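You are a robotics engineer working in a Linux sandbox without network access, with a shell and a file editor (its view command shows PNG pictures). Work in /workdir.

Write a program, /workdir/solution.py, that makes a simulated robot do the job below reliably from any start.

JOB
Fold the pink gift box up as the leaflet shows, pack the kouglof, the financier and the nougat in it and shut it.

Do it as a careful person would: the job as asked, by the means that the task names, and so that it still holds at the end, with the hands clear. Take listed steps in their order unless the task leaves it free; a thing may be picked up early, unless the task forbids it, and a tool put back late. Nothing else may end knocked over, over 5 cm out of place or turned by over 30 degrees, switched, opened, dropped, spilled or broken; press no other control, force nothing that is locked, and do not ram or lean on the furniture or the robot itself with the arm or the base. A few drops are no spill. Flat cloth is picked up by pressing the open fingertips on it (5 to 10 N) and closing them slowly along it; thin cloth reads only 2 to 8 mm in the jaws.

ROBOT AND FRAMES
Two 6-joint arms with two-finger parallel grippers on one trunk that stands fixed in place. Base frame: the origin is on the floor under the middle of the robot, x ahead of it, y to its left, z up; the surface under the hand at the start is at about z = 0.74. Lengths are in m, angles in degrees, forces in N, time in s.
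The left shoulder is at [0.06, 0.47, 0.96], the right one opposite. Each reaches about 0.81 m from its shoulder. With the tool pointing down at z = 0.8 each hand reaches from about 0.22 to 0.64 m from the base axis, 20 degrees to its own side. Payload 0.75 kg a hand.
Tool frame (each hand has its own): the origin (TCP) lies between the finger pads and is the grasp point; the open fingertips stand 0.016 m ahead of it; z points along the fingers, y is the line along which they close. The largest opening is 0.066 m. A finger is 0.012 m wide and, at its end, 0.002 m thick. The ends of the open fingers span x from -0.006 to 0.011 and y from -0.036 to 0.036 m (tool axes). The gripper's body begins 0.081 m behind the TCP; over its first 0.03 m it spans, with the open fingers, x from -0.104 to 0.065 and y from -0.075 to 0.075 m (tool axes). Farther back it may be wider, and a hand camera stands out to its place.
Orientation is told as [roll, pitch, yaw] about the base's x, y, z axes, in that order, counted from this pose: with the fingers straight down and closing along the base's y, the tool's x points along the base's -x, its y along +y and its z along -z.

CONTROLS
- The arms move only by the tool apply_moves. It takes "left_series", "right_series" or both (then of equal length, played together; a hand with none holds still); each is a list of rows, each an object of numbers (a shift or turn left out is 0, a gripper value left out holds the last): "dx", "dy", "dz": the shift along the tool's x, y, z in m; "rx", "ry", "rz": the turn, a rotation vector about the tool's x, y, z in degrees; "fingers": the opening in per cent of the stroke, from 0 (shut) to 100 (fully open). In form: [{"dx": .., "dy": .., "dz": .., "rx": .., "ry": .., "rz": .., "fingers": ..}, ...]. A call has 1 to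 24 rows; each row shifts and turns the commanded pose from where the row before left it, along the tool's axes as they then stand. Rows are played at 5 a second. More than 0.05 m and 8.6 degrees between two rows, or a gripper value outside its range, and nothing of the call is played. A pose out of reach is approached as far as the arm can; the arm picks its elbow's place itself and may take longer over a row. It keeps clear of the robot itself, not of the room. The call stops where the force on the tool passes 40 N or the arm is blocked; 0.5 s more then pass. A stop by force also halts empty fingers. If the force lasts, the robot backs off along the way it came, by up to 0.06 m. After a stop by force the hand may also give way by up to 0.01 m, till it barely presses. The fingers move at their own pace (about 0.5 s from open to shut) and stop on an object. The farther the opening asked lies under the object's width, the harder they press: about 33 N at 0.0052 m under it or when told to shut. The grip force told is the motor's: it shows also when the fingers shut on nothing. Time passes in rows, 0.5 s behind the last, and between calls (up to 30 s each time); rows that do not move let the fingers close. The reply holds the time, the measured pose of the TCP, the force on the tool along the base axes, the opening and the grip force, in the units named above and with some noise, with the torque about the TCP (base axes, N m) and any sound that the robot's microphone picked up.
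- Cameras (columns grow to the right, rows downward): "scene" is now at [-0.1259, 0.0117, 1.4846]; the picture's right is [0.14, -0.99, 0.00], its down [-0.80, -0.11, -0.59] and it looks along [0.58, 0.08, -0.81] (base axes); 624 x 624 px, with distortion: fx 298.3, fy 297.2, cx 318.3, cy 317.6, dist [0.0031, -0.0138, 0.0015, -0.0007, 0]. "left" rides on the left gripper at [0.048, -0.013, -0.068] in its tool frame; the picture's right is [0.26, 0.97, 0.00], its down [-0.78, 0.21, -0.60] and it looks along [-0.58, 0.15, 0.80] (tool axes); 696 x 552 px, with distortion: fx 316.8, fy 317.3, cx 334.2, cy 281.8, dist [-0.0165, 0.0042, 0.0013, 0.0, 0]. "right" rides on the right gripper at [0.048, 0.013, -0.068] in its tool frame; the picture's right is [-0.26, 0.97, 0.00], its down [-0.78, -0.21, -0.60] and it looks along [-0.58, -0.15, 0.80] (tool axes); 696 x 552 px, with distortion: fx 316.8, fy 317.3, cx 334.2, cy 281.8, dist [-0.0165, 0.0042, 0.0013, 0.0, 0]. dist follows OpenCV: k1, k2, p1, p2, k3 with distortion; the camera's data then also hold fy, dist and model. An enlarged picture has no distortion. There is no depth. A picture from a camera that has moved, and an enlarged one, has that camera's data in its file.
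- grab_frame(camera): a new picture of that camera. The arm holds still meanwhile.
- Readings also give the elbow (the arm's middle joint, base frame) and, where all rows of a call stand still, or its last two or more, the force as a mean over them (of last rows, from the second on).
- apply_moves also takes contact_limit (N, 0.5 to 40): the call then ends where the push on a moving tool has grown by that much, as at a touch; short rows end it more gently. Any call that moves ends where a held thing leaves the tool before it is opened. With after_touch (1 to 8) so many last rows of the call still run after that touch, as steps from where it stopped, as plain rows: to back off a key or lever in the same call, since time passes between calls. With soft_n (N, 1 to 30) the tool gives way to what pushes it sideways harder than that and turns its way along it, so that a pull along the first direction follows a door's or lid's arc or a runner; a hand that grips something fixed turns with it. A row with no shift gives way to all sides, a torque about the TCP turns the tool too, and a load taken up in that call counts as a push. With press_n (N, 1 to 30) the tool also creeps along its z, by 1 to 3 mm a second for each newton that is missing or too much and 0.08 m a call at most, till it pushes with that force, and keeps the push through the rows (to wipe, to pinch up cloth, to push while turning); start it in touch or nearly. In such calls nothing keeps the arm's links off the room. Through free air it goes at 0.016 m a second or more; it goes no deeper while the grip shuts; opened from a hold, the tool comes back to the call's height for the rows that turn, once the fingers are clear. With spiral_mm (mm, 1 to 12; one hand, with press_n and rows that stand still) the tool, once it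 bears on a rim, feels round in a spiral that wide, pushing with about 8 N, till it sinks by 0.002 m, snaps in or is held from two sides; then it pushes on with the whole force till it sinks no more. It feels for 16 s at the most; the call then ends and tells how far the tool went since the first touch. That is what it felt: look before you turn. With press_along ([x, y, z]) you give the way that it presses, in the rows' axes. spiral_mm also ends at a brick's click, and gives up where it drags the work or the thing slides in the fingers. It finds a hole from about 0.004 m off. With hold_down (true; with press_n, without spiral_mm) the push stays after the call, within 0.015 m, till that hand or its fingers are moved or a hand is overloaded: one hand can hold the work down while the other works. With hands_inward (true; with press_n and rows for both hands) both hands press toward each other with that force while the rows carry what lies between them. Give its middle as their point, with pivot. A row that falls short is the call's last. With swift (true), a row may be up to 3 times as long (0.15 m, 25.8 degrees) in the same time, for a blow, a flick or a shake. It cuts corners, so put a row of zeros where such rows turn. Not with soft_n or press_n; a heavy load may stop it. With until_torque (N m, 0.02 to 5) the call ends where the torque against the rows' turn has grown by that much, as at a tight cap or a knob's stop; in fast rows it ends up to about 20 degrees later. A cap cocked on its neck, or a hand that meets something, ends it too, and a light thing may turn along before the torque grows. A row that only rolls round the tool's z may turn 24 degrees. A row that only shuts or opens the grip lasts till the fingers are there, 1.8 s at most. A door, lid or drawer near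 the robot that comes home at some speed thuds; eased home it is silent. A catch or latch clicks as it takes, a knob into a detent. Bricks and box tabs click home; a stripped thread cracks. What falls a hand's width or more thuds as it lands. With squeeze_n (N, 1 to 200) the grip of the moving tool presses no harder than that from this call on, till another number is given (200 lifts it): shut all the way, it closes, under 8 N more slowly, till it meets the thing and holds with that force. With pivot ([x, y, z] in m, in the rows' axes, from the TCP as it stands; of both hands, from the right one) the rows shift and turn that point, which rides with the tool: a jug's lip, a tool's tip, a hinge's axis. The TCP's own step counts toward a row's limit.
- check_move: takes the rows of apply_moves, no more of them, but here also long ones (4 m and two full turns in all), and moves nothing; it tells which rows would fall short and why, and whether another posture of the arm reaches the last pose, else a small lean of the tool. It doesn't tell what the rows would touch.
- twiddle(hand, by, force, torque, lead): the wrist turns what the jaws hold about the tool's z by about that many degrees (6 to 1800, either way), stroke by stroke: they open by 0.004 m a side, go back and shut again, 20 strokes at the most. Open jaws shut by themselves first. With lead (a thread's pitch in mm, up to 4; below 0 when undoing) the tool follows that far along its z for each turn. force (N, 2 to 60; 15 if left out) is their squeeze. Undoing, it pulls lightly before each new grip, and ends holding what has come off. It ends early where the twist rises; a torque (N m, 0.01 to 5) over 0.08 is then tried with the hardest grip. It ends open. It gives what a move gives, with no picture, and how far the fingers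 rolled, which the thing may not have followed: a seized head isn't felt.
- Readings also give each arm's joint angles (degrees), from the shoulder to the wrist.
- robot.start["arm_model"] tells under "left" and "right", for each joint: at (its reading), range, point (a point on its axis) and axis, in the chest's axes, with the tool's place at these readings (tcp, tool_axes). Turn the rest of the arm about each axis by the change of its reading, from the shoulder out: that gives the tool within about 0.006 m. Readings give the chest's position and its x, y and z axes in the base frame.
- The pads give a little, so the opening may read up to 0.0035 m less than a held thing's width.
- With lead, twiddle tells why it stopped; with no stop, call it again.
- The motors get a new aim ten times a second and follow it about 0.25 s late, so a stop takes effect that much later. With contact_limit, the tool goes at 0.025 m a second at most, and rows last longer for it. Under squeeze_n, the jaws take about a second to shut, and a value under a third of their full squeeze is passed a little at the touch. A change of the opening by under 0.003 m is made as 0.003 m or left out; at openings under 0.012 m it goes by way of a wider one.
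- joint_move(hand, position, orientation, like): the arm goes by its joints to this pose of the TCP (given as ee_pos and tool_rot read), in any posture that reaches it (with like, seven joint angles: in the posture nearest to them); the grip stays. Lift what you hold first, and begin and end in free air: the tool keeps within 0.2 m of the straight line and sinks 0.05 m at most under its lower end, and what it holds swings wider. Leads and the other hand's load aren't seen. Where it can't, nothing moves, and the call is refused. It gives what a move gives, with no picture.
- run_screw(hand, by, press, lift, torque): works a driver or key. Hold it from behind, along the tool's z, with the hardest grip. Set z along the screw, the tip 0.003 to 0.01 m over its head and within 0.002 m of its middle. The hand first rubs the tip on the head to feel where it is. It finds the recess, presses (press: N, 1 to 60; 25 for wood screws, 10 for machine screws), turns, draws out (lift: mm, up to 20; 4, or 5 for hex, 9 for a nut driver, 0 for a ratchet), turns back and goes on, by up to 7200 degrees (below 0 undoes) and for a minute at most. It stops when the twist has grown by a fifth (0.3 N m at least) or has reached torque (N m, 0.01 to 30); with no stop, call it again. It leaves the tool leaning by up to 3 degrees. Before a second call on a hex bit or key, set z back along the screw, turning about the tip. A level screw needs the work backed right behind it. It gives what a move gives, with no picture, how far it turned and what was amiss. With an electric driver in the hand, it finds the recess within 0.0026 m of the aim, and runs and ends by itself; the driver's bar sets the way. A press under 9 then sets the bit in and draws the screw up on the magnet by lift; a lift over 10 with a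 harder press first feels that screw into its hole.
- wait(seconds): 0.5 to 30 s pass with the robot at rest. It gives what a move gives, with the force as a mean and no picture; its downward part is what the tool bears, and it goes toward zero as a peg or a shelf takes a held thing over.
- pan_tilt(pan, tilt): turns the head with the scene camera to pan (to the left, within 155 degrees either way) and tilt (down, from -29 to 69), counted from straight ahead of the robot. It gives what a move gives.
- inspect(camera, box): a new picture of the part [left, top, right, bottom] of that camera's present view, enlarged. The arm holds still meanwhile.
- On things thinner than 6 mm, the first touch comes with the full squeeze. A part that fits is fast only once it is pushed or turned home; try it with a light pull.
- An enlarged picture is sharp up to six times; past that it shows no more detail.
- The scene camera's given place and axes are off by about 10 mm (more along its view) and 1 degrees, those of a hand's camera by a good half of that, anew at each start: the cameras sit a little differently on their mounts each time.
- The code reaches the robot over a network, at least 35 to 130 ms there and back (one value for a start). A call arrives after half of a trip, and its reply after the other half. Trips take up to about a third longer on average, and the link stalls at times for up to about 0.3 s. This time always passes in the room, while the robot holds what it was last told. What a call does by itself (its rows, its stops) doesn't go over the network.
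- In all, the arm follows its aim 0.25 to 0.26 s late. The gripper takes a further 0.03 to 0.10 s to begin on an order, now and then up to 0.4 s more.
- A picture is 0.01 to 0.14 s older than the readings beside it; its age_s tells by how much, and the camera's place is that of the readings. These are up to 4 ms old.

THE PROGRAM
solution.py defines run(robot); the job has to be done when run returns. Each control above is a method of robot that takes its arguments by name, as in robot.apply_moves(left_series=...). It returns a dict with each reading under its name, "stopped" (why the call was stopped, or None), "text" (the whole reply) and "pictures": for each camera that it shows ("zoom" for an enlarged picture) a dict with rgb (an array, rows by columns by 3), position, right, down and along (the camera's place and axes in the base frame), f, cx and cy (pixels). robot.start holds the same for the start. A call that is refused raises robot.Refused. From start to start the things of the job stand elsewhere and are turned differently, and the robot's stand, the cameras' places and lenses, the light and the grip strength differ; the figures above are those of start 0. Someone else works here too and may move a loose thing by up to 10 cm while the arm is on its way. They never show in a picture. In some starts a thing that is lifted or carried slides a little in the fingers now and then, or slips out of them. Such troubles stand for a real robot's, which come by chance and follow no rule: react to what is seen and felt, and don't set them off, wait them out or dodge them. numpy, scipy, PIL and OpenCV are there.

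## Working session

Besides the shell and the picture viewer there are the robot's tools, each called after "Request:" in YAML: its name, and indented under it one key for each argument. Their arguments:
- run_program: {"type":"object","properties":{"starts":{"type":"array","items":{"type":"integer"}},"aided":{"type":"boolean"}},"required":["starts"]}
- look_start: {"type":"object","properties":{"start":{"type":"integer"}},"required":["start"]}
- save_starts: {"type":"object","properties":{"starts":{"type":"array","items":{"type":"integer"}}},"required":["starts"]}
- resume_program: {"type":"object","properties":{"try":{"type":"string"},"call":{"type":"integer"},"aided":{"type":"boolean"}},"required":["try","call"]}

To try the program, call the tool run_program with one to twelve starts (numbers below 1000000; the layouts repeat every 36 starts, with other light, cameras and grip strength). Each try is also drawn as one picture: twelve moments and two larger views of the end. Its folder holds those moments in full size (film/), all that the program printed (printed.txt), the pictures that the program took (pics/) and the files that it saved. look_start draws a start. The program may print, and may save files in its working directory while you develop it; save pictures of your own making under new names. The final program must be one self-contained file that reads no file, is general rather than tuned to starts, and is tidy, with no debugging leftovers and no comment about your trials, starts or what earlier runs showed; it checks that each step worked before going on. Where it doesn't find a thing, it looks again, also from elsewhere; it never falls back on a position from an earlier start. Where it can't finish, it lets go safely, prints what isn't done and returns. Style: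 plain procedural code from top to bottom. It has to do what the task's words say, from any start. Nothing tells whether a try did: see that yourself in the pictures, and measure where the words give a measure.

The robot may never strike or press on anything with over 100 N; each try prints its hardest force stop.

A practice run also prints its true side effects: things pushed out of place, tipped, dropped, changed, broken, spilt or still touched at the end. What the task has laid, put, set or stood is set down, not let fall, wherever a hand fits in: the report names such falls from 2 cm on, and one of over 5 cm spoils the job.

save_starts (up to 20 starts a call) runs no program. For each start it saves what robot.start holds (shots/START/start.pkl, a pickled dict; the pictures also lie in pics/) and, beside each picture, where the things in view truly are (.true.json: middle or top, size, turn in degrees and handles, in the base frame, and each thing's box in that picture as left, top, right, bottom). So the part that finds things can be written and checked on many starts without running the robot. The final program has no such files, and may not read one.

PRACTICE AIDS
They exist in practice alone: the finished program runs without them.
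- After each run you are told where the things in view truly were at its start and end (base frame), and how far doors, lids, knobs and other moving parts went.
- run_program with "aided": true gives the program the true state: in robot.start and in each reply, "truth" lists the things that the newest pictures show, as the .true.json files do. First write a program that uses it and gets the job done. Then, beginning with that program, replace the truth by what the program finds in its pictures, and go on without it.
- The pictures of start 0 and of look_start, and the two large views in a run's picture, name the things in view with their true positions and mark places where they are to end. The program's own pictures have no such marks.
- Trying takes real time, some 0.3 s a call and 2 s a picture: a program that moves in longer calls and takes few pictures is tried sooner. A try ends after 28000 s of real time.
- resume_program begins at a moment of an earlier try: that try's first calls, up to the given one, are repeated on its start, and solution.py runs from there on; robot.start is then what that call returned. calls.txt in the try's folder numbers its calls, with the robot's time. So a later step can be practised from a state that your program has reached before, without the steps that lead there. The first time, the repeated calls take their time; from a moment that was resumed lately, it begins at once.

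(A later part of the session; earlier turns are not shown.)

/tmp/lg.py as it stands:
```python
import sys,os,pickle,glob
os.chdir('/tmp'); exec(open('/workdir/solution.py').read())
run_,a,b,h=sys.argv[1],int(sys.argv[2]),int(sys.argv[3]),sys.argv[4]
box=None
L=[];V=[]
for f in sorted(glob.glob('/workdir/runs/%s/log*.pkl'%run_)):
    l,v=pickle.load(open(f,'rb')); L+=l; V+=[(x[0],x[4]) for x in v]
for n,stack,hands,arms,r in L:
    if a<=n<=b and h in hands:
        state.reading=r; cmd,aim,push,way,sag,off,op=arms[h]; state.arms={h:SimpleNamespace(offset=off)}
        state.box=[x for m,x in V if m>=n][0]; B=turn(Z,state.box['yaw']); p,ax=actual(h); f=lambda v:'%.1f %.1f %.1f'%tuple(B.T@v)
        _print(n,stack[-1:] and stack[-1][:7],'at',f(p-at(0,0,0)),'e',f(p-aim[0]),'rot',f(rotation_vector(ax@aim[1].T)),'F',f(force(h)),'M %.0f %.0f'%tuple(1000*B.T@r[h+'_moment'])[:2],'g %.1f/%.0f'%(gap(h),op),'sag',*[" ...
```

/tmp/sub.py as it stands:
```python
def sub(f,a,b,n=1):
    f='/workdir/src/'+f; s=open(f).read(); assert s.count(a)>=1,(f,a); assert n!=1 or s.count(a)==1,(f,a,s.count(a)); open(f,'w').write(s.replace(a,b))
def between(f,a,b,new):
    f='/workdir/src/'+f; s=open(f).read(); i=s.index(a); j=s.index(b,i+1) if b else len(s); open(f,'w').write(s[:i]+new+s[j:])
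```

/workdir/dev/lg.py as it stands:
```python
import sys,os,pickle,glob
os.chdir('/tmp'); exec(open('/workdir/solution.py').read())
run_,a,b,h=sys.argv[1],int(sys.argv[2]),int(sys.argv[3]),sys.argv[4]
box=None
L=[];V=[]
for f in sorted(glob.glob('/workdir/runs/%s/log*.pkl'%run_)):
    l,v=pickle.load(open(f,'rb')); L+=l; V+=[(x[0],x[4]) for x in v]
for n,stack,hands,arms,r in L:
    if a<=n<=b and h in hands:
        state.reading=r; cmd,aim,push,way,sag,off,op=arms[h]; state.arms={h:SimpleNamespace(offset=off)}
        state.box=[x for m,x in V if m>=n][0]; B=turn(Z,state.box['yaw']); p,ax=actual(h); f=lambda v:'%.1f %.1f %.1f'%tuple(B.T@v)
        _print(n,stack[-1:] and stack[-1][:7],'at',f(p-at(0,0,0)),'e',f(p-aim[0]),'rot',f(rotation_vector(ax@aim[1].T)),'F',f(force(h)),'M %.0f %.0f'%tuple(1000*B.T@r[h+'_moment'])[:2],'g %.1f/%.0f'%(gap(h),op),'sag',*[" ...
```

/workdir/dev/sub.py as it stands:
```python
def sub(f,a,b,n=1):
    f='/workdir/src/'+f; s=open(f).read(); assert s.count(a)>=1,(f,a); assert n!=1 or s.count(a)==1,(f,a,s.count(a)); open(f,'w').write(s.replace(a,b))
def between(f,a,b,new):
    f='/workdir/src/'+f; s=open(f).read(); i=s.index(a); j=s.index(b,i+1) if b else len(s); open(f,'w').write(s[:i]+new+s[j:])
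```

```bash
cd /workdir; cat src/e_fold.py
```

```text
# ---------------------------------------------------------------- folding

LID_PARTS = ("lid", "flap", "left wing", "right wing")


def level(hand, w, reach):
    """Press both open fingertips down, the outer one on the table; return the elevation and depth at which both bear."""
    def outer_share():
        axis = np.cross(w((1, 0), 90, 0).pose[0] - w((0, 0), 90, 0).pose[0], Z)
        return 1000 * np.array(state.reading[hand + "_moment"]) @ axis / (OPEN / 2)

    arrive(hand, w((reach, 8), 86, OPEN, 1))
    idle, depth = outer_share(), -2
    move(hand, *[w((reach, 0.5), 86, OPEN, 1, (0, -n)) for n in (0, 3, 6, 9, 12, 14, 16, 18)], step=3)
    for elevation in np.arange(86, 91, 0.5):
        move(hand, w((reach, -1.5 - depth), elevation, OPEN, 1, (0, -20)), step=3)
        if outer_share() - idle < -0.4 * force(hand)[2] < -6:
            break
        depth += np.clip((23 - force(hand)[2]) / 4, 0, 2) - (force(hand)[2] > 32)
    return elevation, depth


def scoop(hand, w, hinge, width, top, squeeze=18):
    """Pinch a flat panel between its edge and the card behind its crease, and tip it up."""
    heel = hinge + width + 5 - OPEN
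    span = hinge + width - heel
    elevation, depth = level(hand, w, heel + OPEN)
    move(hand, *[w((heel, 1.5 - depth), elevation, span - 12, -1, (0, -21), span)] * 4, step=2, squeeze_n=squeeze)
    for elevation in np.arange(94, 91 + top, 4):
        move(hand, w((heel, 2 - depth), elevation, span - 14, -1, (0, -21), span - 2), angle=3)
        if gap(hand) < span - 12:
            break
        depth += np.clip((24 - force(hand)[2]) / 8, -1, 1)
    else:
        rest(4)
    held = gap(hand)
    move(hand, w((heel, 2), elevation, held, -1), w((heel, 9), elevation, OPEN, -1, width=held), squeeze_n=200)
    move(hand, w((heel, 30), elevation, OPEN, -1), w((heel, 50), 90, OPEN, -1))


def tip_up(hand, name, frame, hinge, width, top=40):
    """Scoop a flat panel so that its edge stays off the table; `frame` gives the crease's frame."""
    scoop(hand, crease_frame(*frame), hinge, width, top)
    state.box[name] = 20
    look({name: (0, 36)})


def lift_lid():
    """Hook the flap's edge, pinch the lid and swing it up, which sets the back wall well off the table."""
    w, flap = crease_frame("back", 0, 180), state.box["flap"]
    edge = chain_point((157.5, 0), (51.8, flap))

    def hooked(share):
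        elevation = 78 - 25 * share
        tip = chain_point((57.8, 28 * share), (99.7, 20 * share), (51.8, flap + 6 * share))
        return w(tip - polar(edge[1] + 8 * share, elevation), elevation, OPEN, 1, (-2, 0.5))

    def pinched(back, lid, opening, newtons=0, reach=83, tip=0):
        point = chain_point((57.8, back), (reach, lid)) + polar(1.5 * tip, back + lid - 90)
        return w(point, back + lid, opening, tip, polar(newtons, back + lid + 90))

    arrive("left", w((edge[0] + 10, 4), 78, OPEN, 1), 0, 45)
    move("left", w((edge[0] + 8, 0), 78, OPEN, 1), w((edge[0] - 4, 0), 78, OPEN, 1, (-2, 0)), step=4)
    move("left", *[hooked(share) for share in steps(0, 1, 0.05)])
    move("left", pinched(28, 20, OPEN, 2, 113, 1), pinched(28, 20, OPEN, 2, 83, 1), step=8)
    move("left", pinched(28, 20, 3, 0, 83, 1), *[pinched(28, 20, 0)] * 3)
    if gap("left") < 0.8:
        raise Trouble("the lid is not between the fingers")
    move("left", *[pinched(back, lid, 0, newtons, 97) for back, lid, newtons in ((60, 14, 3), (80, 12, 4), (100, 10, 5))],
         step=12, angle=5)
    rest(4)
    move("left", pinched(75, 5, 0, 1, 97), pinched(50, 4, 0, 0, 97), step=20)
    move("left", pinched(50, 4, 50, 0, 97), w(polar(228, 52), 62, 50))
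    state.box.update(back=48, lid=5)
    look({"back": (0, 75), "lid": (-15, 30), "flap": (0, 36)})


def overfold_back():
    """Reach in behind the lid, down to the back wall, and push that wall over."""
    w, back = crease_frame("back", 0, 180), max(state.box["back"], 46)
    entry = min(48, state.box["back"] + 0.7 * state.box["lid"] - 4)

    def behind(radius, angle, elevation, newtons=0, frame=w):
        return frame(polar(radius, angle) + polar(3.5, angle - 90), elevation, 45, -1, polar(newtons, angle + 90))

    def plan(offset, elevation):
        aside = crease_frame("back", offset, 180)
        return [behind(228, entry + 4, elevation + 2, 0, aside), behind(226, entry, elevation, 0, aside),
                behind(192, entry, elevation - 2, 0, aside), behind(165, 62, 60, 1), behind(135, 74, 56, 2)]

    keys = plan(*easiest("left", plan, (0, -30), (64, 70, 76), ignore=LID_PARTS))
    travel("left", keys[0])
    move("left", *keys[1:], behind(110, 78, 52, 2), w(polar(57.8, back) + (9, 28), 52, 40, -1), step=20)
    move("left", w(polar(57.8, back) + (5, 5), 52, 40, -1), behind(47, back + 10, 54, 3), step=6)
    move("left", *[behind(46, a, np.interp(a, (60, 95, 147), (55, 58, 63)), np.interp(a, (60, 95, 147), (4, 5, 12)))
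                   for a in steps(back + 10, 147, 5)], step=5)
    insist("left")
    rest(11)
    move("left", behind(50, 120, 60, 3), behind(50, 95, 58), behind(55, 75, 55), step=10)
    move("left", backed(here("left"), 130))
    clear_hands()
    state.box.update({"back": 86, "lid": -24, "flap": 14, "left back ear": -21, "right back ear": -21})
    look({"back": (30, 100), "lid": (-45, 15), "flap": (-10, 36), "left back ear": (-45, 0), "right back ear": (-45, 0)})


def fold_front():
    """Hook the front wall's edge with the outer finger and fold the wall over."""
    start = state.box["front"]

    def plan(offset, side):
        w = crease_frame("front", offset, 0, side)

        def hooked(angle):
            depth = np.interp(angle, (20, 50), (start, 15))
            tip = polar(57.3, angle) - polar(depth, 78) if angle < 78 else polar(57.3 - depth, angle)
            return w(tip + polar(1.5, angle - 90), np.interp(angle, (90, 145), (78, 66)),
                     np.interp(angle, (50, 90), (OPEN, 40)), 1,
                     polar(np.interp(angle, (20, 45, 90, 147), (3, 4, 6, 9)), max(angle, 55) + 90))

        entry = [w((66, 5), 78, OPEN, 1), w((64, 0), 78, OPEN, 1, (0, -1)), w((52, 0), 78, OPEN, 1, (-2, 0))]
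        return (entry if start < 40 else [hooked(start - 20)] * 3) + [hooked(angle) for angle in steps(start, 147, 4)]

    keys = plan(*easiest("left", lambda *how: plan(*how)[::4], (55, 45, 35), (-8, 0, -16, 8, -24), ignore=["front"]))
    arrive("left", keys[0], 0, 70)
    move("left", *keys[1:3], step=3)
    move("left", *keys[3:], step=5)
    insist("left")
    rest(11)
    move("left", *[key(*k.pose, k.opening) for k in keys[-2:-18:-3]])
    move("left", backed(here("left"), 40))
    state.box.update({"front": 87, "left front ear": -14, "right front ear": -14})
    look({"front": (0, 100), "left front ear": (-24, 3), "right front ear": (-24, 3)}, {"left front ear": 0, "right front ear": 0})


def fold_ear(hand, wall):
    """Poke an ear round into the box with the shut fingertips."""
    name, out, front = hand + " " + wall + " ear", -HANDS[hand], 1 if wall == "front" else -1
    start = state.box[name]

    def behind(angle, how, clear=0, newtons=0):
        axes, shift = placements({**state.box, name: angle})[name]
        azimuth, swerve, tilt, camera = how
        azimuth = front * (swerve * angle / 140 - azimuth)
        return key(shift + axes @ vec(out * 141, -front * 70, -4 - clear),
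                   stance(azimuth if out > 0 else 180 - azimuth, tilt, camera), 0, axes[:, 2] * newtons)

    how = easiest(hand, lambda *how: [behind(start, how, 17)] + [behind(angle, how) for angle in (50, 100, 140)],
                  (25, 10, -5), (25, 50, 0), (38, 30, 46, 20), range(0, 360, 45), ignore=[name])
    arrive(hand, behind(start, how, 17), 60, 0)
    move(hand, *[behind(a, how, 0, np.interp(a, (0, 140), (1, 3))) for a in steps(start, 140, 8)], step=6)
    rest(9)
    move(hand, *[behind(a, how) for a in steps(140, 85, 12)], behind(80, how, 8))
    move(hand, backed(here(hand), 60))
    state.box[name] = 85
    look({wall: (55, 100), name: (-30, 115)})


def side_frame(hand, plan, spins=(0,)):
    """The frame across a side wall's crease in which the hand has most room for plan(frame)."""
    def frame(camera, lean, spin):
        return crease_frame(hand + " outer", -4 - lean / 3, camera, -lean * np.sign(camera), spin)

    strip = [hand + part for part in (" outer", " top", " inner", " front ear", " back ear")]
    return frame(*easiest(hand, lambda *how: plan(frame(*how)), (90, -90), (8, 0, 16, 24, -8), spins, ignore=strip))


def raise_side(hand):
    """Hook the side strip's end with the outer finger and bend the strip up."""
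    edge = chain_point((65, 0), (55.8, state.box[hand + " inner"]))[0]

    def plan(w):
        return [w((edge + 9, 4), 66, OPEN, 1), w((edge + 7, 0), 66, OPEN, 1), w((edge - 9, 0), 66, OPEN, 1, (-2, 0))] + [
            w(polar(radius, angle), 66 - angle / 6, np.interp(angle, (35, 80), (OPEN, 45)), 1, polar(3, max(angle, 50) + 90))
            for radius, angle in ((104, 8), (95, 20), (85, 35), (76, 50), (72, 65), (72, 80), (72, 91))]

    w = side_frame(hand, plan)
    keys = plan(w)
    arrive(hand, keys[0], 0, 60)
    move(hand, *keys[1:], step=6)
    rest(5)
    move(hand, w(polar(72, 70), 53, 45, 1), w(polar(80, 42), 55, 45, 1), step=10)
    move(hand, backed(here(hand), 70))
    state.box.update({hand + " outer": 38, hand + " top": 1, hand + " inner": 38})
    look({hand + " outer": (0, 60), hand + " inner": (0, 70)})


def square_back(hand):
    """Pinch an ear and use it as a lever to stand the sagging back wall upright."""
    name, out, start = hand + " back ear", -HANDS[hand], state.box["back"]

    def spot(angle, ear):
        axes, shift = placements({**state.box, "back": angle, name: ear})[name]
        return shift + axes @ vec(out * 134, 78, CARD / 2), axes

    def plan(slant, sign):
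        def pinched(angle, opening, newtons=0, ear=97):
            point, axes = spot(angle, ear)
            return key(point, tool_axes(axes @ vec(out * sin(slant), cos(slant), 0), sign * axes[:, 2]), opening,
                       newtons * unit(spot(angle + 1, ear)[0] - point))

        # The ear is turned well in first, so that its corner comes down on the floor and not on the side wall.
        return [backed(pinched(start, 30, 0, 90), 55), pinched(start, 30, 0, 90), pinched(start, 0),
                *[pinched(94, 0, 12)] * 2, pinched(88, 0), pinched(88, 24, 0, 92)]

    keys = plan(*easiest(hand, plan, (20, 10, 30, 0, 45), (1, -1), ignore=[name]))
    arrive(hand, keys[0], 0, 20)
    move(hand, keys[1], step=15)
    grip(hand, 15)
    move(hand, *keys[2:5], step=3, angle=4)
    rest(8)
    move(hand, *keys[5:], keys[6], backed(keys[6], 70), step=15, squeeze_n=200)
    state.box["back"] = 87
    look({"back": (70, 95), hand + " outer": (0, 60)})


def crease_top(hand):
    """Stand a side wall up, and fold its narrow top down with the ends of the shut fingers."""
    outer, top = state.box[hand + " outer"], state.box[hand + " top"]

    def plan(w):
        def behind(angle, newtons):
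            return w(polar(np.interp(angle, (outer, 92), (63, 68.5)), angle) - polar(6.25, 136), 46, 0, 0, polar(newtons, angle + 90))

        def pressed(angle, wall, elevation, newtons, heading):
            ridge = chain_point((58.1, wall), (6.9, max(top, angle)))
            return w(ridge + polar(1.6, elevation), elevation, 0, 0, polar(newtons, heading))

        return [behind(outer - 12, 0), *[behind(angle, 3) for angle in np.linspace(outer, 92, 4)],
                *[pressed(*how) for how in ((0, 90, 46, 10, 220), (15, 90, 46, 22, 222), (35, 90, 55, 25, 232),
                                            (55, 90, 68, 24, 252), (70, 88, 80, 24, 268), (92, 87, 92, 27, 270))]]

    w = side_frame(hand, plan, (90, -90, 60, -60))
    keys = plan(w)
    arrive(hand, keys[0], 50, 0)
    move(hand, *keys[1:5], step=6)
    settle(hand, 1.2, along(1, 0, 0))
    move(hand, *[k for k in keys[5:-1] for _ in range(2)], step=3, angle=3)
    settle(hand, 1.5, Z)
    move(hand, keys[-1], keys[-1], step=3, angle=3)
    insist(hand, 4)
    rest(6)
    move(hand, w((-3, 63), 90, 0), w((10, 100), 80, 0), step=10)
    state.box.update({hand + " outer": 53, hand + " top": 53})
    look({hand + " outer": (20, 85), hand + " top": (0, 80)})


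def roll_over(hand):
    """Roll a side wall's inner half over the ears, squeeze it until its tab is over the slot, and stroke it down."""
    def plan(w):
        def rolled(angle, reach, elevation):
            tip = vec(-6, 59) + polar(reach, angle) + polar(1.5, angle - 90)
            return w(tip, elevation, (1 - tip[0]) / sin(elevation), -1, polar(3, angle + 90) - (4, 0))

        rolling = [w((62, 30), 42, OPEN, 1), *[w(polar(48, a), 42, OPEN, 1, polar(2.5, a + 90)) for a in (48, 68)],
                   w((1, 46), 46, 60, 1, (-4, 0)),
                   *[rolled(*how) for how in ((180, 28, 55), (200, 28, 60), (220, 30, 68), (235, 34, 79), (245, 42, 88))]]
        return (rolling if state.box[hand + " outer"] < 80 else [w((-3.5, 70), 90, 36)]) + [w((1.5, 11), 90, 28, 1, (-2, 0))]

    w = side_frame(hand, plan)
    keys = plan(w)
    arrive(hand, keys[0], 50, 0)
    move(hand, *keys[1:], step=5, angle=4)
    move(hand, *[w((1.5, 11), 90, opening, 1, (0, 1)) for opening in (20, 14, 10) for _ in range(3)],
         *[w((-3.5, 11), 90, 0)] * 4, squeeze_n=20)
    move(hand, *[w((-3.5, 11), 90, 0)] * 4, *[w((-3.5, 7), 90, 0, 0, (0, -12))] * 7, step=1.5, squeeze_n=5)
    move(hand, w((-3.5, 7), 90, 14), w((-3.5, 7), 90, 26), w((-3.5, 80), 90, 26), w((10, 110), 80, 26), squeeze_n=200)
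    parts = [hand + part for part in (" outer", " top", " inner")]
    state.box.update(zip(parts, (90, 80, 99)))
    look({parts[0]: (40, 92)}, dict(zip(parts, (52, 46, 68))))


def click_home(hand):
    """Press on a side wall's top until its tab is in the slot."""
    def plan(w):
        return [w((-6, 72), 86, 0), w((-6, 62), 86, 0), *[w((-6, 58), 86, 0, 0, (0, -n)) for n in (8, 16, 22, 22)]]

    w = side_frame(hand, plan, (90, -90, 60, -60))
    keys = plan(w)
    arrive(hand, keys[0], 30, 0)
    move(hand, *keys[1:], step=3)
    move(hand, keys[1], w((0, 100), 80, 0), step=12)
    state.box.update({hand + " top": 86, hand + " inner": 93})
    look({hand + " outer": (40, 92)})


def wing_frame(hand, slant, sign):
    """A function that gives waypoints at a wing's crease, for a hand that slants from that crease by `slant`.

    It takes the front fingertip's place (outward, forward), the angle by which the jaws are turned
    forward about the crease, and the opening.
    """
    out = -HANDS[hand]
    axes, shift = placements(state.box)["lid"]
    origin, outward, upward, ahead = shift + axes @ vec(out * 97.3, 168, CARD / 2), out * axes[:, 0], axes[:, 1], axes[:, 2]

    def waypoint(place, angle, opening, push=(0, 0)):
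        along_jaws, across = outward * cos(angle) + ahead * sin(angle), ahead * cos(angle) - outward * sin(angle)
        return key(origin + outward * place[0] + ahead * place[1] - across * opening / 2,
                   tool_axes(along_jaws * sin(slant) + upward * cos(slant), sign * across), opening,
                   outward * push[0] + ahead * push[1])

    return waypoint


def bend_wing(hand):
    """Take a wing of the lid loosely between the fingers and turn it forward, as far as the arm reaches."""
    start = state.box[hand + " wing"]

    def plan(top, *how):
        w = wing_frame(hand, *how)

        def straddled(angle, opening):
            return w(polar(16, angle) + polar(opening / 2, angle + 90), angle, opening)

        return [straddled(start, 44), *[straddled(angle, 8) for angle in (start, *steps(start, top, 12))],
                straddled(0.7 * top, 8), straddled(0.57 * top, 30)]

    how = easiest(hand, plan, (92, 80), (45, 35, 60), (1, -1), ignore=[hand + " wing"])
    keys = plan(*how)
    arrive(hand, keys[0], 60, 0)
    move(hand, *keys[1:-2], step=8)
    rest(2)
    move(hand, *keys[-2:], backed(keys[-1], 60))
    state.box[hand + " wing"] = 0.6 * (how[0] - 17)
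    look({hand + " wing": (0, 80)})


def pinch_wing(hand):
    """Roll a bent wing over onto the lid and pinch it there, so that it stays folded."""
    start = state.box[hand + " wing"]

    def plan(*how):
        w = wing_frame(hand, *how)

        def rolled(angle, reach):
            tip = polar(reach, angle) + polar(1.5, angle - 90) + (4, 0)
            return w(tip, 0, tip[1] + 2.5, polar(3, angle + 90) * (1, 0))

        return [w((58, 10), 0, 14), w((38, 12), 0, 14.5), rolled(start, 33),
                *[rolled(angle, 35) for angle in steps(start, 160, 15)], w((-32, 1), 0, 2)]

    keys = plan(*easiest(hand, plan, (60, 50, 70, 40), (1, -1), ignore=[hand + " wing", "lid"]))
    arrive(hand, keys[0], 40, 0)
    move(hand, *keys[1:6], step=6)
    move(hand, *keys[6:], step=6, squeeze_n=12)
    rest(8)
    move(hand, *[key(*k.pose, k.opening) for k in keys[-2:-8:-1]], backed(keys[-7], 70), squeeze_n=200)
    state.box[hand + " wing"] = 100
    look({hand + " wing": (0, 125)})


def bend_flap(hand):
    """Take the lid's flap loosely between the fingers and turn it forward."""
    lid, start = state.box["back"] + state.box["lid"], state.box["flap"]

    def plan(offset, camera, side):
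        w = crease_frame("back", offset, camera, side)

        def straddled(leaning, angle, opening):
            return w(vec(0, 57.8) + chain_point((99.7, leaning), (16, angle)), leaning + angle, opening)

        return [straddled(lid, start, 44), straddled(lid, start, 8),
                *[straddled(np.interp(angle, (start, 75), (lid, 42)), angle, 8) for angle in steps(start, 108, 12)],
                straddled(55, 72, 8), straddled(62, 58, 30)]

    keys = plan(*easiest(hand, plan, (10, -20, -50), (180, 0), (0, 15, -15), ignore=LID_PARTS))
    arrive(hand, keys[0], 60, 0)
    move(hand, *keys[1:6], step=8)
    move(hand, *keys[6:-2], step=8)
    rest(2)
    move(hand, *keys[-2:], backed(keys[-1], 60))
    state.box.update(lid=-25, flap=47)
    look({"lid": (-50, 10), "flap": (0, 80)})
```

```bash
cd /workdir; cat src/f_pack.py src/bz_things.py
```

```text
# ---------------------------------------------------------------- carrying, packing and shutting

PLACES = {"financier": (-53, 11), "kouglof": (-2, 13), "nougat": (51, 15)}
LIKENESS = {"financier": 0.8, "kouglof": 0.6, "nougat": 0.84}


def grip(hand, newtons):
    """Shut the fingers gently until they hold what is between them."""
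    state.arms[hand].opening = 0
    move(hand, *[here(hand)] * 4, squeeze_n=newtons)


def carry(goal):
    """Pinch the front wall and slide the box to a new place."""
    clear_hands()
    look({"front": (65, 98)})
    way = route(goal)

    def plan(u, tilt, camera):
        pinch = key(at(u, -51.5 - 32 * cos(state.box["front"]), 32), stance(180, tilt, camera), 0)
        return [backed(pinch, 0, 55)] + carried(pinch, way[::2])

    keys = plan(*easiest("left", plan, (-40, 40), (0, 15), (180, 0), ignore=["front"], way=way[::2]))[1:]
    arrive("left", key(*keys[0].pose, 34), 0, 55)
    grip("left", 12)
    if gap("left") < 0.8:
        raise Trouble("the front wall is not between the fingers")
    move("left", *keys[1:], keys[-1], step=12, angle=4)
    state.box.update(zip(("x", "y", "yaw"), goal))
    move("left", *[key(*keys[-1].pose, 24)] * 2, key(keys[-1].pose[0] + Z * 70, keys[-1].pose[1], 24), squeeze_n=200)
    clear_hands()
    look()


def inside_box(foot):
    """Whether a cake's foot is on the box's floor."""
    u, v, _ = (foot - at(0, 0, 0)) @ turn(Z, state.box["yaw"])
    return abs(u) < 95 and abs(v) < 48


def find_cake(name):
    """Look for a cake with the head camera: where it was last seen, on the dish, and then all around."""
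    centre = state.dish.mean(0)
    last = state.cakes[name].foot if name in state.cakes else centre
    around = [(vec(x, y, 0), 120) for x in (340, 540) for y in (-300, -100, 100, 300)]
    for near, reach in ((last, 110), (centre, 130), (at(0, 0, 0), 120), *around):
        near = vec(*near[:2], DISH_TOP)
        view = close_up(rectangle(near, 2 * reach, 2 * reach, 0), 40)
        cake = match_cake(view, name, match_cake(view, name, near, reach).foot, 8)
        if cake.quality > LIKENESS[name]:
            state.cakes[name] = cake
            return cake
    raise Trouble("the %s is not in sight" % name)


def cake_points(name):
    cake, (length, width, height) = state.cakes[name], CAKES[name]
    points = np.concatenate([filled(cake.foot + Z * z, length, width, cake.yaw, 6) for z in (height / 2, height)])
    return points[np.hypot(*(points - cake.foot).T[:2]) < (24 if name == "kouglof" else 40)]


def cake_key(foot, azimuth, tilt, flip, opening):
    """The waypoint at which the fingers are around a cake that stands on `foot`."""
    shaft = direction(azimuth, tilt)
    return key(foot + Z * (4 + TIP_HALF_WIDTH * sin(tilt)) - 7 * shaft * (1, 1, 0),
               tool_axes(shaft, flip * direction(azimuth + 90, 90)), opening)


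def plan_cake(name):
    """The waypoints at the cake and at its place in the box that leave the hand most room."""
    cake, width, cloud = state.cakes[name], CAKES[name][1], box_points()
    others = np.concatenate([cake_points(other) for other in state.cakes if other != name] + [np.zeros((0, 3))])

    def best(point, azimuths, tilt, flip, openings):
        keys = [cake_key(point, azimuth, tilt, flip, min(OPEN, width + more)) for azimuth in azimuths for more in openings]
        costs = [strain("right", [k, backed(k, 0, 35), backed(k, 0, 70)], cloud, 12)
                 + 8 * max(0, 5 - distance_to_hand(k, others)) ** 2 - k.opening for k in keys]
        return min(costs), keys[int(np.argmin(costs))]

    grips = cake.yaw + np.arange(0, 360, {"financier": 180, "kouglof": 30, "nougat": 90}[name])
    options = [(a + b + tilt / 2, taken, given) for tilt in range(6, 39, 4) for flip in (1, -1)
               for a, taken in [best(cake.foot, grips, tilt, flip, (20, 14, 9))]
               for b, given in [best(at(*PLACES[name], CARD + 1), state.box["yaw"] + vec(-90, -80, -100, -70), tilt, flip, (7,))]]
    return min(options, key=lambda option: option[0])[1:]


def hover_over(name):
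    """Bring the right hand over a cake, going by its own camera; return the waypoints for taking and for giving."""
    for _ in range(3):
        taken, given = plan_cake(name)
        travel("right", backed(key(*taken.pose, OPEN), 0, 50))
        settle("right")
        view, planned = photograph("right"), state.cakes[name]
        for other, known in state.cakes.items():
            near = match_cake(view, other, known.foot, 14)
            far = match_cake(view, other, match_cake(view, other, known.foot, 110).foot, 8)
            cake = near if near.quality > far.quality - 0.1 else far
            if cake.quality > LIKENESS[other] - 0.12 * (cake is near):
                state.cakes[other] = cake
        if state.cakes[name] is planned:
            raise Trouble("the %s is not under the hand" % name)
        if np.linalg.norm(state.cakes[name].foot - planned.foot) < 15:
            return plan_cake(name)
    raise Trouble("the %s does not keep its place" % name)


def set_down(goal):
    """Lower the cake in the right hand to a waypoint and let go of it."""
    shut = key(*goal.pose, 0)
    travel("right", backed(shut, 0, 76))
    settle("right")
    move("right", backed(shut, 0, 8), step=12)
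    settle("right")
    move("right", shut, step=4)
    state.carrying, state.arms["right"].opening = None, goal.opening
    move("right", goal, goal, goal)
    move("right", backed(goal, 0, 76), step=15, squeeze_n=200)


def pack(name):
    """Take a cake and set it down in the box."""
    hand, width = "right", CAKES[name][1]
    taken, given = hover_over(name)
    travel(hand, backed(taken, 0, 35))
    settle(hand)
    move(hand, taken, step=12)
    settle(hand)
    move(hand, *[key(*taken.pose, width + 8)] * 2)
    grip(hand, 2.5)
    rest(0.5)
    if gap(hand) < width - 8:
        raise Trouble("the %s is not between the fingers" % name)
    state.carrying = taken
    move(hand, backed(here(hand), 0, 45), step=12)
    set_down(given)
    state.cakes[name].foot = at(*PLACES[name], CARD + 1)


def hold_wall():
    """Press the box on the table at the top of its right wall, clear of the lid's way."""
    if holding("right", "wall"):
        return
    clear_hands()
    look()
    point = at(100, -15, 61)
    how = easiest("right", lambda *how: [key(point + Z * 5, stance(*how), 0)], (0, -15), (50, 56, 44), (0, 180),
                  folds={"lid": 20}, ignore=["right top", "right outer", "right inner", "right wing"])
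    press("right", touching(point, stance(*how)), 20)
    state.holds["right"] = "wall"
    look()


def look_at_lid():
    """See from the side how the lid stands; from above, a lid that is ajar looks like a shut one."""
    def plan(azimuth, tilt):
        axes = stance(azimuth, tilt, azimuth)
        return [key(at(-70, 0, 75) - axes @ vec(-50, 0, 140), axes, OPEN)]

    clear_hands()
    travel("left", plan(*easiest("left", plan, (185, 200, 170), (45, 38, 30)))[0])
    look({"lid": (-50, 93), "flap": (0, 110)}, {"lid": 50, "flap": 42}, {"lid": 88, "flap": 92}, camera="left")


def shut_lid():
    """Bring the lid down by its flap, which the front fingertip steers in behind the front wall."""
    lid, flap = state.box["back"] + state.box["lid"] - 90, state.box["flap"]

    def plan(offset, side, camera):
        w = crease_frame("back", offset, 180, side, camera)

        def on_flap(lid, flap, elevation, newtons=0, clear=0):
            point = vec(0, 57.8) + chain_point((99.7, 90 + lid), (36, flap)) + polar(1.5 + clear, lid + flap)
            return w(point, elevation, 60, -1, polar(newtons, 265 + lid))

        def on_lid(lid, reach, newtons):
            return w(vec(0, 57.8) + polar(reach, 90 + lid) + polar(1.5, lid), 92, OPEN, 1, (0, -newtons))

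        way = ((0, flap + 12, 80, 2), (15, 88, 82, 5), (30, 106, 85, 6), (45, 117, 88, 7))
        return [on_flap(lid, flap, 80, 0, 6), *[on_flap(max(how[0], min(lid, 50) - 5), *how[1:]) for how in way],
                on_flap(55, 122, 92, 8), on_flap(60, 121, 95, 8), on_flap(65, 117, 97, 8),
                on_lid(74, 46, 9), on_lid(82, 50, 10), on_lid(89, 52, 10)]

    keys = plan(*easiest("left", plan, (50, 40, 30), (8, 0, 16), (180, 0), ignore=[*LID_PARTS, "front"]))
    arrive("left", keys[0], 50, 0)
    move("left", *keys[1:-5], step=6)
    move("left", *keys[-5:-2], step=4)
    move("right", backed(here("right"), 20, 6), backed(here("right"), 60, 20), step=8)
    state.holds.clear()
    move("left", *keys[-2:], keys[-1], step=4)
    move("left", backed(here("left"), 0, 40), step=10)
    state.box.update(lid=60, flap=60)
    look_at_lid()


def press_lid():
    """Press the lid home at its front edge."""
    def touch(*how):
        return touching(at(0, -38, 60), stance(*how))

    press("left", touch(*easiest("left", lambda *how: [backed(touch(*how), 0, 3)], (180,), (8, 16), (180, 0, 90))), 10)
    rest(3)
    look_at_lid()


# ---------------------------------------------------------------- the other things on the table

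CAKES = {"financier": vec(56, 28, 18), "kouglof": vec(46, 46, 23), "nougat": vec(32, 32, 21)}
DISH_TOP = TABLE + 4


def top_view(view, image, centre, reach, cell):
    """A level square about `centre` as an image shows it; its columns grow with x, its rows with y."""
    grid = cell * np.arange(-(reach // cell), reach // cell + 1)
    points = centre + np.dstack([*np.meshgrid(grid, grid), np.zeros((len(grid),) * 2)])
    return sample(image, project(view, points)), points


def rectangle(centre, length, width, yaw):
    return centre + np.array([(1, 1, 0), (1, -1, 0), (-1, -1, 0), (-1, 1, 0)]) * (length / 2, width / 2, 0) @ turn(Z, yaw).T


def slopes(image, blur):
    smooth = cv2.GaussianBlur(image.astype(np.float32), (0, 0), blur)
    return np.dstack(np.gradient(smooth))


def cake_pattern(name, yaw, cell):
    """The edges of a cake's top."""
    half = int(44 / cell)
    if name == "kouglof":
        radius = cell * np.hypot(*np.mgrid[-half:half + 1, -half:half + 1])
        shape = np.interp(radius, (5, 8, 15, 21), (-1.5, 1, 1, 0))
    else:
        shape = silhouette([rectangle(0, *(CAKES[name][:2] - 1), yaw)[:, :2] / cell + half], (2 * half + 1,) * 2)
    edges = slopes(shape, 1)
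    return edges / np.linalg.norm(edges, axis=2).sum()


def match_cake(view, name, near, reach):
    """The cake in a picture, within `reach` of a place: how well it matches (up to 1), its foot and its yaw."""
    height, cell = CAKES[name][2], 1 if reach < 60 else 2
    rgb, points = top_view(view, view.rgb, near + Z * height, reach + 44, cell)
    red, green, blue = np.moveaxis(np.log(rgb + 25), -1, 0)
    edges = slopes(4 * (green - red) if name == "financier" else np.minimum(green, blue), 1.2 / cell) / cell
    edges /= np.maximum(np.linalg.norm(edges, axis=2, keepdims=True), 0.025)
    found, half = [], int(44 / cell)
    for yaw in range(0, {"financier": 180, "kouglof": 1, "nougat": 90}[name], 3 * cell):
        _, best, _, (i, j) = cv2.minMaxLoc(cv2.matchTemplate(edges, cake_pattern(name, yaw, cell), cv2.TM_CCORR))
        found.append(SimpleNamespace(quality=best, foot=points[j + half, i + half] - Z * height, yaw=yaw))
    return max(found, key=lambda cake: cake.quality)


def largest_patch(mask, points):
    """The table points of a mask's largest connected part, thin lines left out."""
    count, labels, stats, _ = cv2.connectedComponentsWithStats(cv2.morphologyEx(np.uint8(mask), cv2.MORPH_OPEN, np.ones((5, 5))))
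    return points[labels == 1 + np.argmax(stats[1:, cv2.CC_STAT_AREA])] if count > 1 else np.zeros((0, 3))


def filled(centre, length, width, yaw, spacing=12):
    """Points that cover a level rectangle."""
    sides = [np.linspace(-size / 2, size / 2, 2 + int(size / spacing)) for size in (length, width)]
    return centre + np.array(list(itertools.product(*sides, [0]))) @ turn(Z, yaw).T


def bounding_rectangle(points, height):
    centre, size, yaw = cv2.minAreaRect(points[:, :2].astype(np.float32))
    return vec(*centre, TABLE + height), *size, yaw


def survey_table():
    """Find the dish, the slate and the leaflet, which the box and the hands have to keep clear of."""
    for _ in range(3):
        view = state.overview = photograph("scene")
        layers, points = top_view(view, np.dstack([view.rgb, view.colours[..., 0]]), vec(450, 100, TABLE), 560, 3)
        red, green, blue = np.moveaxis(np.log(layers[..., :3] + 8), -1, 0)
        x, y = points[..., 0], points[..., 1]
        table = (x > 215) & (x < 740)
        tint = blue - green + 0.5 * (red - green)
        dish = largest_patch(table & (y < 150) & (tint < np.median(tint[table]) - 0.22) & (red > np.median(red[table]) - 0.3), points)
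        if len(dish) * 9 > 12000:
            break
    else:
        raise Trouble("the cake dish is not in sight")
    centre, length, width, yaw = bounding_rectangle(dish, 5)
    state.dish = np.r_[filled(centre, length + 4, width + 4, yaw), filled(centre + 20 * Z, length - 50, width - 50, yaw)]
    state.fixtures = np.zeros((0, 3))
    slate = largest_patch((x > 290) & (x < 660) & (y > 300) & (red < np.median(red[table]) - 0.3), points)
    if len(slate):
        slate = slate[slate[:, 1] < slate[:, 1].min() + 50]
        state.fixtures = filled(vec(slate[:, 0].mean() - 10, slate[:, 1].min() + 40, TABLE + 5), 310, 84, 0)
    blank = silhouette([(c[:, :2] - points[0, 0, :2]) / 3 for c in corners(state.box)], x.shape)
    drawings = (layers[..., 3] > 0.9) & (x > 500) & (y > -200) & (y < slate[:, 1].min(initial=600) - 30)
    drawings &= ~cv2.dilate(blank, np.ones((7, 7))).astype(bool)
    drawings = points[cv2.erode(np.uint8(drawings), np.ones((9, 9))) > 0]
    state.leaflet = drawings[:, 0].min() - 28 if len(drawings) else 700
    across = drawings[drawings[:, 0] < state.leaflet + 140, 1] if len(drawings) else vec(0, 300)
    sheet = [(state.leaflet + 0.2 * z, y, TABLE + z) for y in np.arange(across.min() - 40, across.max() + 50, 15)
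             for z in range(0, 281, 20)]
    state.fixtures = np.r_[state.fixtures, sheet]
    state.obstacles = np.r_[state.fixtures, state.dish]


def support(view, box):
    """How much of the outline that should be in sight a picture bears out, up to 1."""
    strength, due, edges = evidence(view, box)
    return np.sum(strength > 0.3) / (8 + due.sum())


def look(loose=None, *alternatives, camera=None, suspects=()):
    """Bring the box's model up to date.

    `loose` gives the range of each hinge that may have turned far, each alternative other angles that hinges may have taken;
    the hinges in `suspects` are checked even if the picture casts no doubt on them.
    """
    def picture(guesses):
        return photograph(camera) if camera else close_up(np.vstack([part for guess in guesses for part in corners(guess)]), 60)

    def best(boxes):
        return max(boxes, key=lambda box: agreement(view, box))

    guesses = [state.box, *[{**state.box, **angles} for angles in alternatives]]
    view = picture(guesses)
    box = best([read_box(view, guess, loose or {}) for guess in guesses])
    if support(view, box) > 0.7:
        box = revised(view, box, suspects)
    if support(view, box) < 0.78:
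        overview = photograph("scene")
        guesses = [state.box, *[search(overview, guess, 130, range(-40, 41, 4))[0] for guess in (state.box, box)]]
        view = picture(guesses)
        box = best([box] + [read_box(view, guess, loose or {}) for guess in guesses])
        box = best([revised(view, refined(view, guess, ()), suspects) for guess in (box, state.box)[:1 + (support(view, box) < 0.7)]])
    if support(view, box) < 0.45:
        raise Trouble("the box is not in sight")
    state.box, state.support = box, support(view, box)
```

```bash
cd /workdir/src; cat t.sh; cat mk.sh; ls ../runs/089_start9 | head; ls /tmp/lg.py /tmp/sub.py; ./t.sh 089_start9 730 790 220
```

```text
#!/bin/bash
# t.sh RUN from to [width]
grep -v MARK /workdir/runs/$1/trace.txt | awk -v a=$2 -v b=$3 '$1>=a && $1<=b' | sed 's/  */ /g; s/stopped in row \([0-9]*\).*limit at/row \1/; s/(the readings.*//; s/; the commanded.*//' | cut -c1-${4:-150}
#!/bin/bash
# mk.sh [-f] | [-r RUNDIR MARK] [python statements]
cd /workdir/src
P="a_base.py b_see.py bz_things.py c_cal.py cy_station.py cz_room.py d_ops.py e_fold.py f_pack.py g_job.py"
if [ "$1" = "-f" ]; then cat $P > ../solution.py; python3 -m py_compile ../solution.py; exit; fi
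R="RESUME = None"
if [ "$1" = "-r" ]; then d=$(ls -d /workdir/runs/$2* | head -1); R="RESUME = '$(cat $d/mark_$3.txt)'"; grep "MARK $3 " $d/trace.txt; shift 3; fi
{ cat $P; echo; echo "SOURCE_RUN = '''$(sed -n '/^def run(robot)/,/except Trouble/p' g_job.py | sed '1,2d;$d')'''"; cat dbg.py; echo "$R"; echo "$@"; } > ../solution.py
python3 -m py_compile ../solution.py
calls.txt
film
film.png
log00.pkl
log01.pkl
log02.pkl
log03.pkl
log04.pkl
log05.pkl
log06.pkl
/tmp/lg.py
/tmp/sub.py
 730 pack financier
 739 grip r[228 -61 7 e 1 -1 -3 F 0 2 3 g27]
 741 peak (315 60 -37) r[228 -61 7 e 1 -1 -3 F -0 2 4 g27]
 748 pack kouglof
 759 grip r[156 -101 11 e -0 2 1 F -0 -3 1 g44]
 761 peak (314 61 -36) r[156 -101 11 e -0 2 1 F 0 -2 2 g44]
 762 STOP stopped in row 4 (right hand): the held thing left the tool
 762 PRINT While packing the cakes: a move was stopped: stopped in row 4 (right hand): the held thing left the tool
 762 withdraw
 771 STOP row 1 40 N 
 771 PRINT NOT DONE stage 14 a move was stopped: row 1 40 N 
 771 withdraw
```

```bash
cd /workdir/src; ./t.sh 089_start19 170 330 200 | head -120
```

```text
 174 peak (286 235 -64) flap 46 l[-22 229 21 e -2 6 6 F -1 4 30 g49] r[86 -23 3 e 1 -4 -1 F 0 1 24 g0]
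 177 look (285 235 -63) flap 23 | q 0.94 
 177 lift_lid
 187 peak (282 234 -62) back 100 lid 10 flap 2 l[-3 5 152 e -3 -3 2 F -5 -1 12 g2] r[86 -24 4 e 1 -5 -0 F 2 -0 25 g0]
 190 look (283 234 -63) back 51 lid 0 flap 10 | q 0.96 
 190 overfold_back
 198 peak (282 234 -62) back 150 lid -50 flap 12 lbe -39 rbe -39 rw -14 l[-1 32 17 e -1 1 3 F -1 9 19 g46] r[86 -24 4 e 1 -5 -0 F 2 -2 26 g0]
 207 look (282 234 -62) back 86 lid -24 lbe -19 | q 0.98 
 207 == 3 raise_front()
 207 slide [ 380. 260. -107.]
 214 pressed r[150 -4 4 e 0 -4 -1 F -1 -0 19 g0]
 219 STOP row 1 42 N 
 219 PRINT While tipping the right inner wall up: a move was stopped: row 1 42 N 
 219 withdraw
 228 look (282 234 -62) rbe -19 rw -1 | q 0.97 
 228 slide [ 380. 260. -107.]
 234 pressed r[153 -3 5 e 3 -3 -1 F -0 2 19 g0]
 234 plan l (1,(-30,-5),-20,5,225) | plat 4
 243 PRINT While tipping the right inner wall up: the left hand finds no hold.
 243 withdraw
 252 look (281 234 -62) | q 0.97 
 252 slide [ 380. 260. -107.]
 258 pressed r[153 -3 4 e 3 -3 -1 F -1 1 22 g0]
 262 STOP row 4 41 N 
 262 PRINT While tipping the right inner wall up: a move was stopped: row 4 41 N 
 262 withdraw
 271 look (282 235 -62) | q 0.97 
 271 slide [ 380. 260. -107.]
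 279 pressed r[151 -2 5 e 1 -3 0 F -0 -1 22 g0]
 289 PRINT While tipping the right inner wall up: the left hand finds no hold.
 289 withdraw
 298 look (281 236 -62) | q 0.97 
 298 slide [ 380. 260. -107.]
 304 pressed r[152 -3 4 e 2 -4 -1 F -1 2 22 g0]
 314 PRINT While tipping the right inner wall up: the left hand finds no hold.
 314 withdraw
 323 look (281 236 -62) | q 0.97 
 323 PRINT NOT DONE stage 3 tipping the right inner wall up did not work
 323 withdraw
```

```bash
cd /workdir/src; python3 /tmp/lg.py 089_start19 214 220 left | cut -c1-200; python3 /tmp/lg.py 089_start19 234 244 left | cut -c1-200;  python3 /tmp/lg.py 089_start19 279 290 left | cut -c1-200; cat /tmp/lg.py; sed -n 215,222p ../runs/089_start19/calls.txt | cut -c1-260
```

```text
216 slide at -35.0 -9.2 89.1 e -0.7 0.1 -2.1 rot 0.0 0.4 0.1 F 0.4 0.5 1.5 M -22 1 g 0.0/0 sag 0.0 0.0 0.0 0.0 0.0 0.0
217 slide at -31.5 -5.3 10.8 e -1.5 -0.3 -0.8 rot -0.2 0.3 0.2 F 0.5 -1.2 1.9 M -21 45 g 0.0/0 sag 0.0 0.0 0.0 0.0 0.0 0.0
218 slide at -35.9 -5.4 4.2 e -5.9 -0.4 0.6 rot -0.1 0.8 0.3 F -3.9 -2.3 39.2 M -273 382 g 0.0/0 sag 0.0 0.0 0.0 0.0 0.0 0.0
219 slide at -36.3 -5.5 4.4 e -6.3 -0.5 -0.9 rot 0.0 0.9 0.3 F -1.4 0.3 1.0 M 17 -54 g 0.0/0 sag 0.0 0.0 0.0 0.0 0.0 0.0
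236 slide at -36.1 -7.8 90.3 e -0.3 -0.7 -0.9 rot -0.1 0.3 0.1 F 1.0 -0.3 2.0 M 27 8 g 0.0/0 sag 0.0 0.0 0.0 0.0 0.0 0.0
237 slide at -29.6 -5.7 11.3 e 0.4 -0.7 -0.2 rot 0.0 0.1 -0.1 F 0.6 -0.8 0.7 M 2 67 g 0.0/0 sag 0.0 0.0 0.0 0.0 0.0 0.0
238 slide at -36.1 -7.2 4.2 e -6.1 -2.2 0.7 rot -0.2 0.8 0.1 F -3.8 -1.5 34.1 M -306 276 g 0.0/0 sag 0.0 0.0 0.0 0.0 0.0 0.0
239 slide at -36.1 -7.3 4.2 e -6.1 -2.3 -0.6 rot -0.2 0.8 0.1 F 2.3 -1.1 9.8 M -120 30 g 0.0/0 sag 0.0 0.0 0.0 0.0 0.0 0.0
240 slide at -36.0 -7.2 4.2 e -6.0 -2.2 0.9 rot -0.1 0.8 0.1 F -3.8 -2.0 32.8 M -271 257 g 0.0/0 sag 0.0 0.0 0.0 0.0 0.0 0.0
241 slide at -36.1 -7.3 4.2 e -6.1 -2.3 -0.3 rot -0.2 0.8 0.0 F 1.9 1.6 10.4 M -33 -62 g 0.0/0 sag 0.0 0.0 0.0 0.0 0.0 0.0
242 slide at -36.0 -7.2 4.2 e -6.0 -2.2 1.1 rot -0.1 0.8 0.0 F -5.9 -4.1 36.4 M -314 325 g 0.0/0 sag 0.0 0.0 0.0 0.0 0.0 0.0
243 slide at -36.1 -7.3 4.2 e -6.1 -2.3 -0.4 rot -0.2 0.8 0.1 F 2.0 -0.3 10.6 M 31 -28 g 0.0/0 sag 0.0 0.0 0.0 0.0 0.0 0.0
281 slide at -37.6 -6.5 89.2 e -1.9 0.6 -2.0 rot -0.1 0.2 0.3 F 0.9 -0.4 1.6 M -35 41 g 0.0/0 sag 0.0 0.0 0.0 0.0 0.0 0.0
282 slide at -32.6 -5.9 10.2 e -2.6 -0.9 -1.3 rot -0.2 0.4 0.0 F -0.1 -1.4 0.7 M -4 36 g 0.0/0 sag 0.0 0.0 0.0 0.0 0.0 0.0
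283 slide at -31.2 -5.0 10.4 e -1.2 -0.0 -1.1 rot -0.0 -0.0 0.0 F -0.5 -0.2 -2.6 M -54 -17 g 0.0/0 sag -0.0 0.1 0.2 0.2 0.0 -0.2
284 slide at -35.9 -5.9 4.1 e -5.9 -0.9 0.6 rot -0.2 0.8 0.0 F -6.4 -0.6 38.2 M -221 353 g 0.0/0 sag -0.0 0.1 0.2 0.2 0.0 -0.2
285 slide at -36.0 -5.9 4.1 e -6.0 -0.9 -1.5 rot -0.2 0.7 0.0 F 2.0 1.3 9.9 M -65 91 g 0.0/0 sag -0.0 0.1 0.2 0.2 0.0 -0.2
286 slide at -36.0 -5.9 4.2 e -6.0 -0.9 -0.3 rot -0.0 0.7 0.1 F -3.5 -1.1 28.4 M -211 201 g 0.0/0 sag -0.0 0.1 0.2 0.2 0.0 -0.2
287 slide at -36.0 -6.0 4.2 e -6.0 -1.0 -1.3 rot -0.1 0.8 0.1 F 0.3 -0.1 12.2 M -87 114 g 0.0/0 sag -0.0 0.1 0.2 0.2 0.0 -0.2
288 slide at -36.0 -5.9 4.2 e -6.0 -0.9 -0.5 rot 0.0 0.8 0.3 F -4.7 -1.2 27.7 M -144 177 g 0.0/0 sag -0.0 0.1 0.2 0.2 0.0 -0.2
289 slide at -35.9 -6.0 4.2 e -5.9 -1.0 -1.5 rot -0.2 0.7 -0.1 F 3.2 2.4 3.7 M 18 -9 g 0.0/0 sag -0.0 0.1 0.2 0.2 0.0 -0.2
import sys,os,pickle,glob
os.chdir('/tmp'); exec(open('/workdir/solution.py').read())
run_,a,b,h=sys.argv[1],int(sys.argv[2]),int(sys.argv[3]),sys.argv[4]
box=None
L=[];V=[]
for f in sorted(glob.glob('/workdir/runs/%s/log*.pkl'%run_)):
    l,v=pickle.load(open(f,'rb')); L+=l; V+=[(x[0],x[4]) for x in v]
for n,stack,hands,arms,r in L:
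    if a<=n<=b and h in hands:
        state.reading=r; cmd,aim,push,way,sag,off,op=arms[h]; state.arms={h:SimpleNamespace(offset=off)}
        state.box=[x for m,x in V if m>=n][0]; B=turn(Z,state.box['yaw']); p,ax=actual(h); f=lambda v:'%.1f %.1f %.1f'%tuple(B.T@v)
        _print(n,stack[-1:] and stack[-1][:7],'at',f(p-at(0,0,0)),'e',f(p-aim[0]),'rot',f(rotation_vector(ax@aim[1].T)),'F',f(force(h)),'M %.0f %.0f'%tuple(1000*B.T@r[h+'_moment'])[:2],'g %.1f/%.0f'%(gap(h),op),'sag',*["%.1f"%s for s in sag])
215 363.2 s joint_move
216 365.4 s apply_moves
217 366.8 s apply_moves
218 368.2 s apply_moves
219 369.1 s apply_moves
220 370.1 s apply_moves
221 371.3 s apply_moves
222 372.4 s apply_moves
```

```bash
cd /workdir/src; python3 /tmp/lg.py 089_start9 750 775 right | cut -c1-200;  sed -n 760,775p ../runs/089_start9/calls.txt | cut -c1-260
```

```text
750 pack at 56.3 -99.1 73.0 e -104.0 3.9 12.7 rot 19.8 4.2 65.4 F -0.1 -3.3 0.1 M 36 -48 g 65.8/66 sag 0.0 0.0 0.0 0.0 0.0 0.0
751 pack at 162.1 -103.3 58.9 e 1.7 -0.3 -1.4 rot -0.0 0.1 0.0 F -0.9 -4.4 0.0 M 58 -44 g 65.8/66 sag 0.0 0.0 0.0 0.0 0.0 0.0
752 pack at 160.0 -102.2 60.0 e -0.4 0.7 -0.3 rot 0.1 0.0 -0.1 F 0.7 4.4 -1.5 M -38 -16 g 65.8/66 sag -0.1 0.1 -0.0 -0.0 -0.0 -0.2
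755 pack at 157.1 -103.0 45.5 e 0.3 0.2 0.2 rot 0.1 -0.1 -0.1 F -0.1 -0.1 1.5 M -20 10 g 65.8/66 sag 0.0 0.0 0.0 0.0 0.0 0.0
756 pack at 156.8 -105.9 9.4 e 0.0 -2.7 -0.9 rot -0.4 -0.0 -0.1 F -1.0 -3.4 1.8 M -50 0 g 65.8/66 sag 0.0 0.0 0.0 0.0 0.0 0.0
757 pack at 156.0 -102.1 10.0 e -0.8 1.1 -0.4 rot 0.3 0.3 0.1 F -1.6 -5.3 1.2 M 30 -40 g 65.8/66 sag -0.0 -0.1 0.4 -0.1 -0.1 0.0
758 pack at 156.2 -101.1 11.0 e -0.6 2.1 0.7 rot 0.4 0.2 0.2 F -1.3 -5.0 1.0 M 74 -32 g 53.9/54 sag -0.0 -0.1 0.4 -0.1 -0.1 0.0
759 pack at 156.4 -101.0 11.2 e -0.4 2.2 0.9 rot 0.5 0.2 0.3 F -0.1 -3.4 1.4 M 4 28 g 44.4/0 sag -0.0 -0.1 0.4 -0.1 -0.1 0.0
760 1348.2 s wait
761 1348.4 s inspect
762 1350.3 s apply_moves
763 1351.1 s joint_move
764 1352.2 s apply_moves
765 1353.2 s apply_moves
766 1355.0 s apply_moves
767 1356.2 s apply_moves
768 1357.2 s apply_moves
769 1358.2 s apply_moves
770 1359.2 s apply_moves
771 1360.4 s apply_moves
772 1361.4 s apply_moves
773 1363.8 s apply_moves
774 1364.7 s joint_move
775 1367.9 s apply_movesTraceback (most recent call last):
  File "/tmp/lg.py", line 11, in <module>
    state.box=[x for m,x in V if m>=n][0]; B=turn(Z,state.box['yaw']); p,ax=actual(h); f=lambda v:'%.1f %.1f %.1f'%tuple(B.T@v)
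              ~~~~~~~~~~~~~~~~~~~~~~~~^^^
IndexError: list index out of range
```

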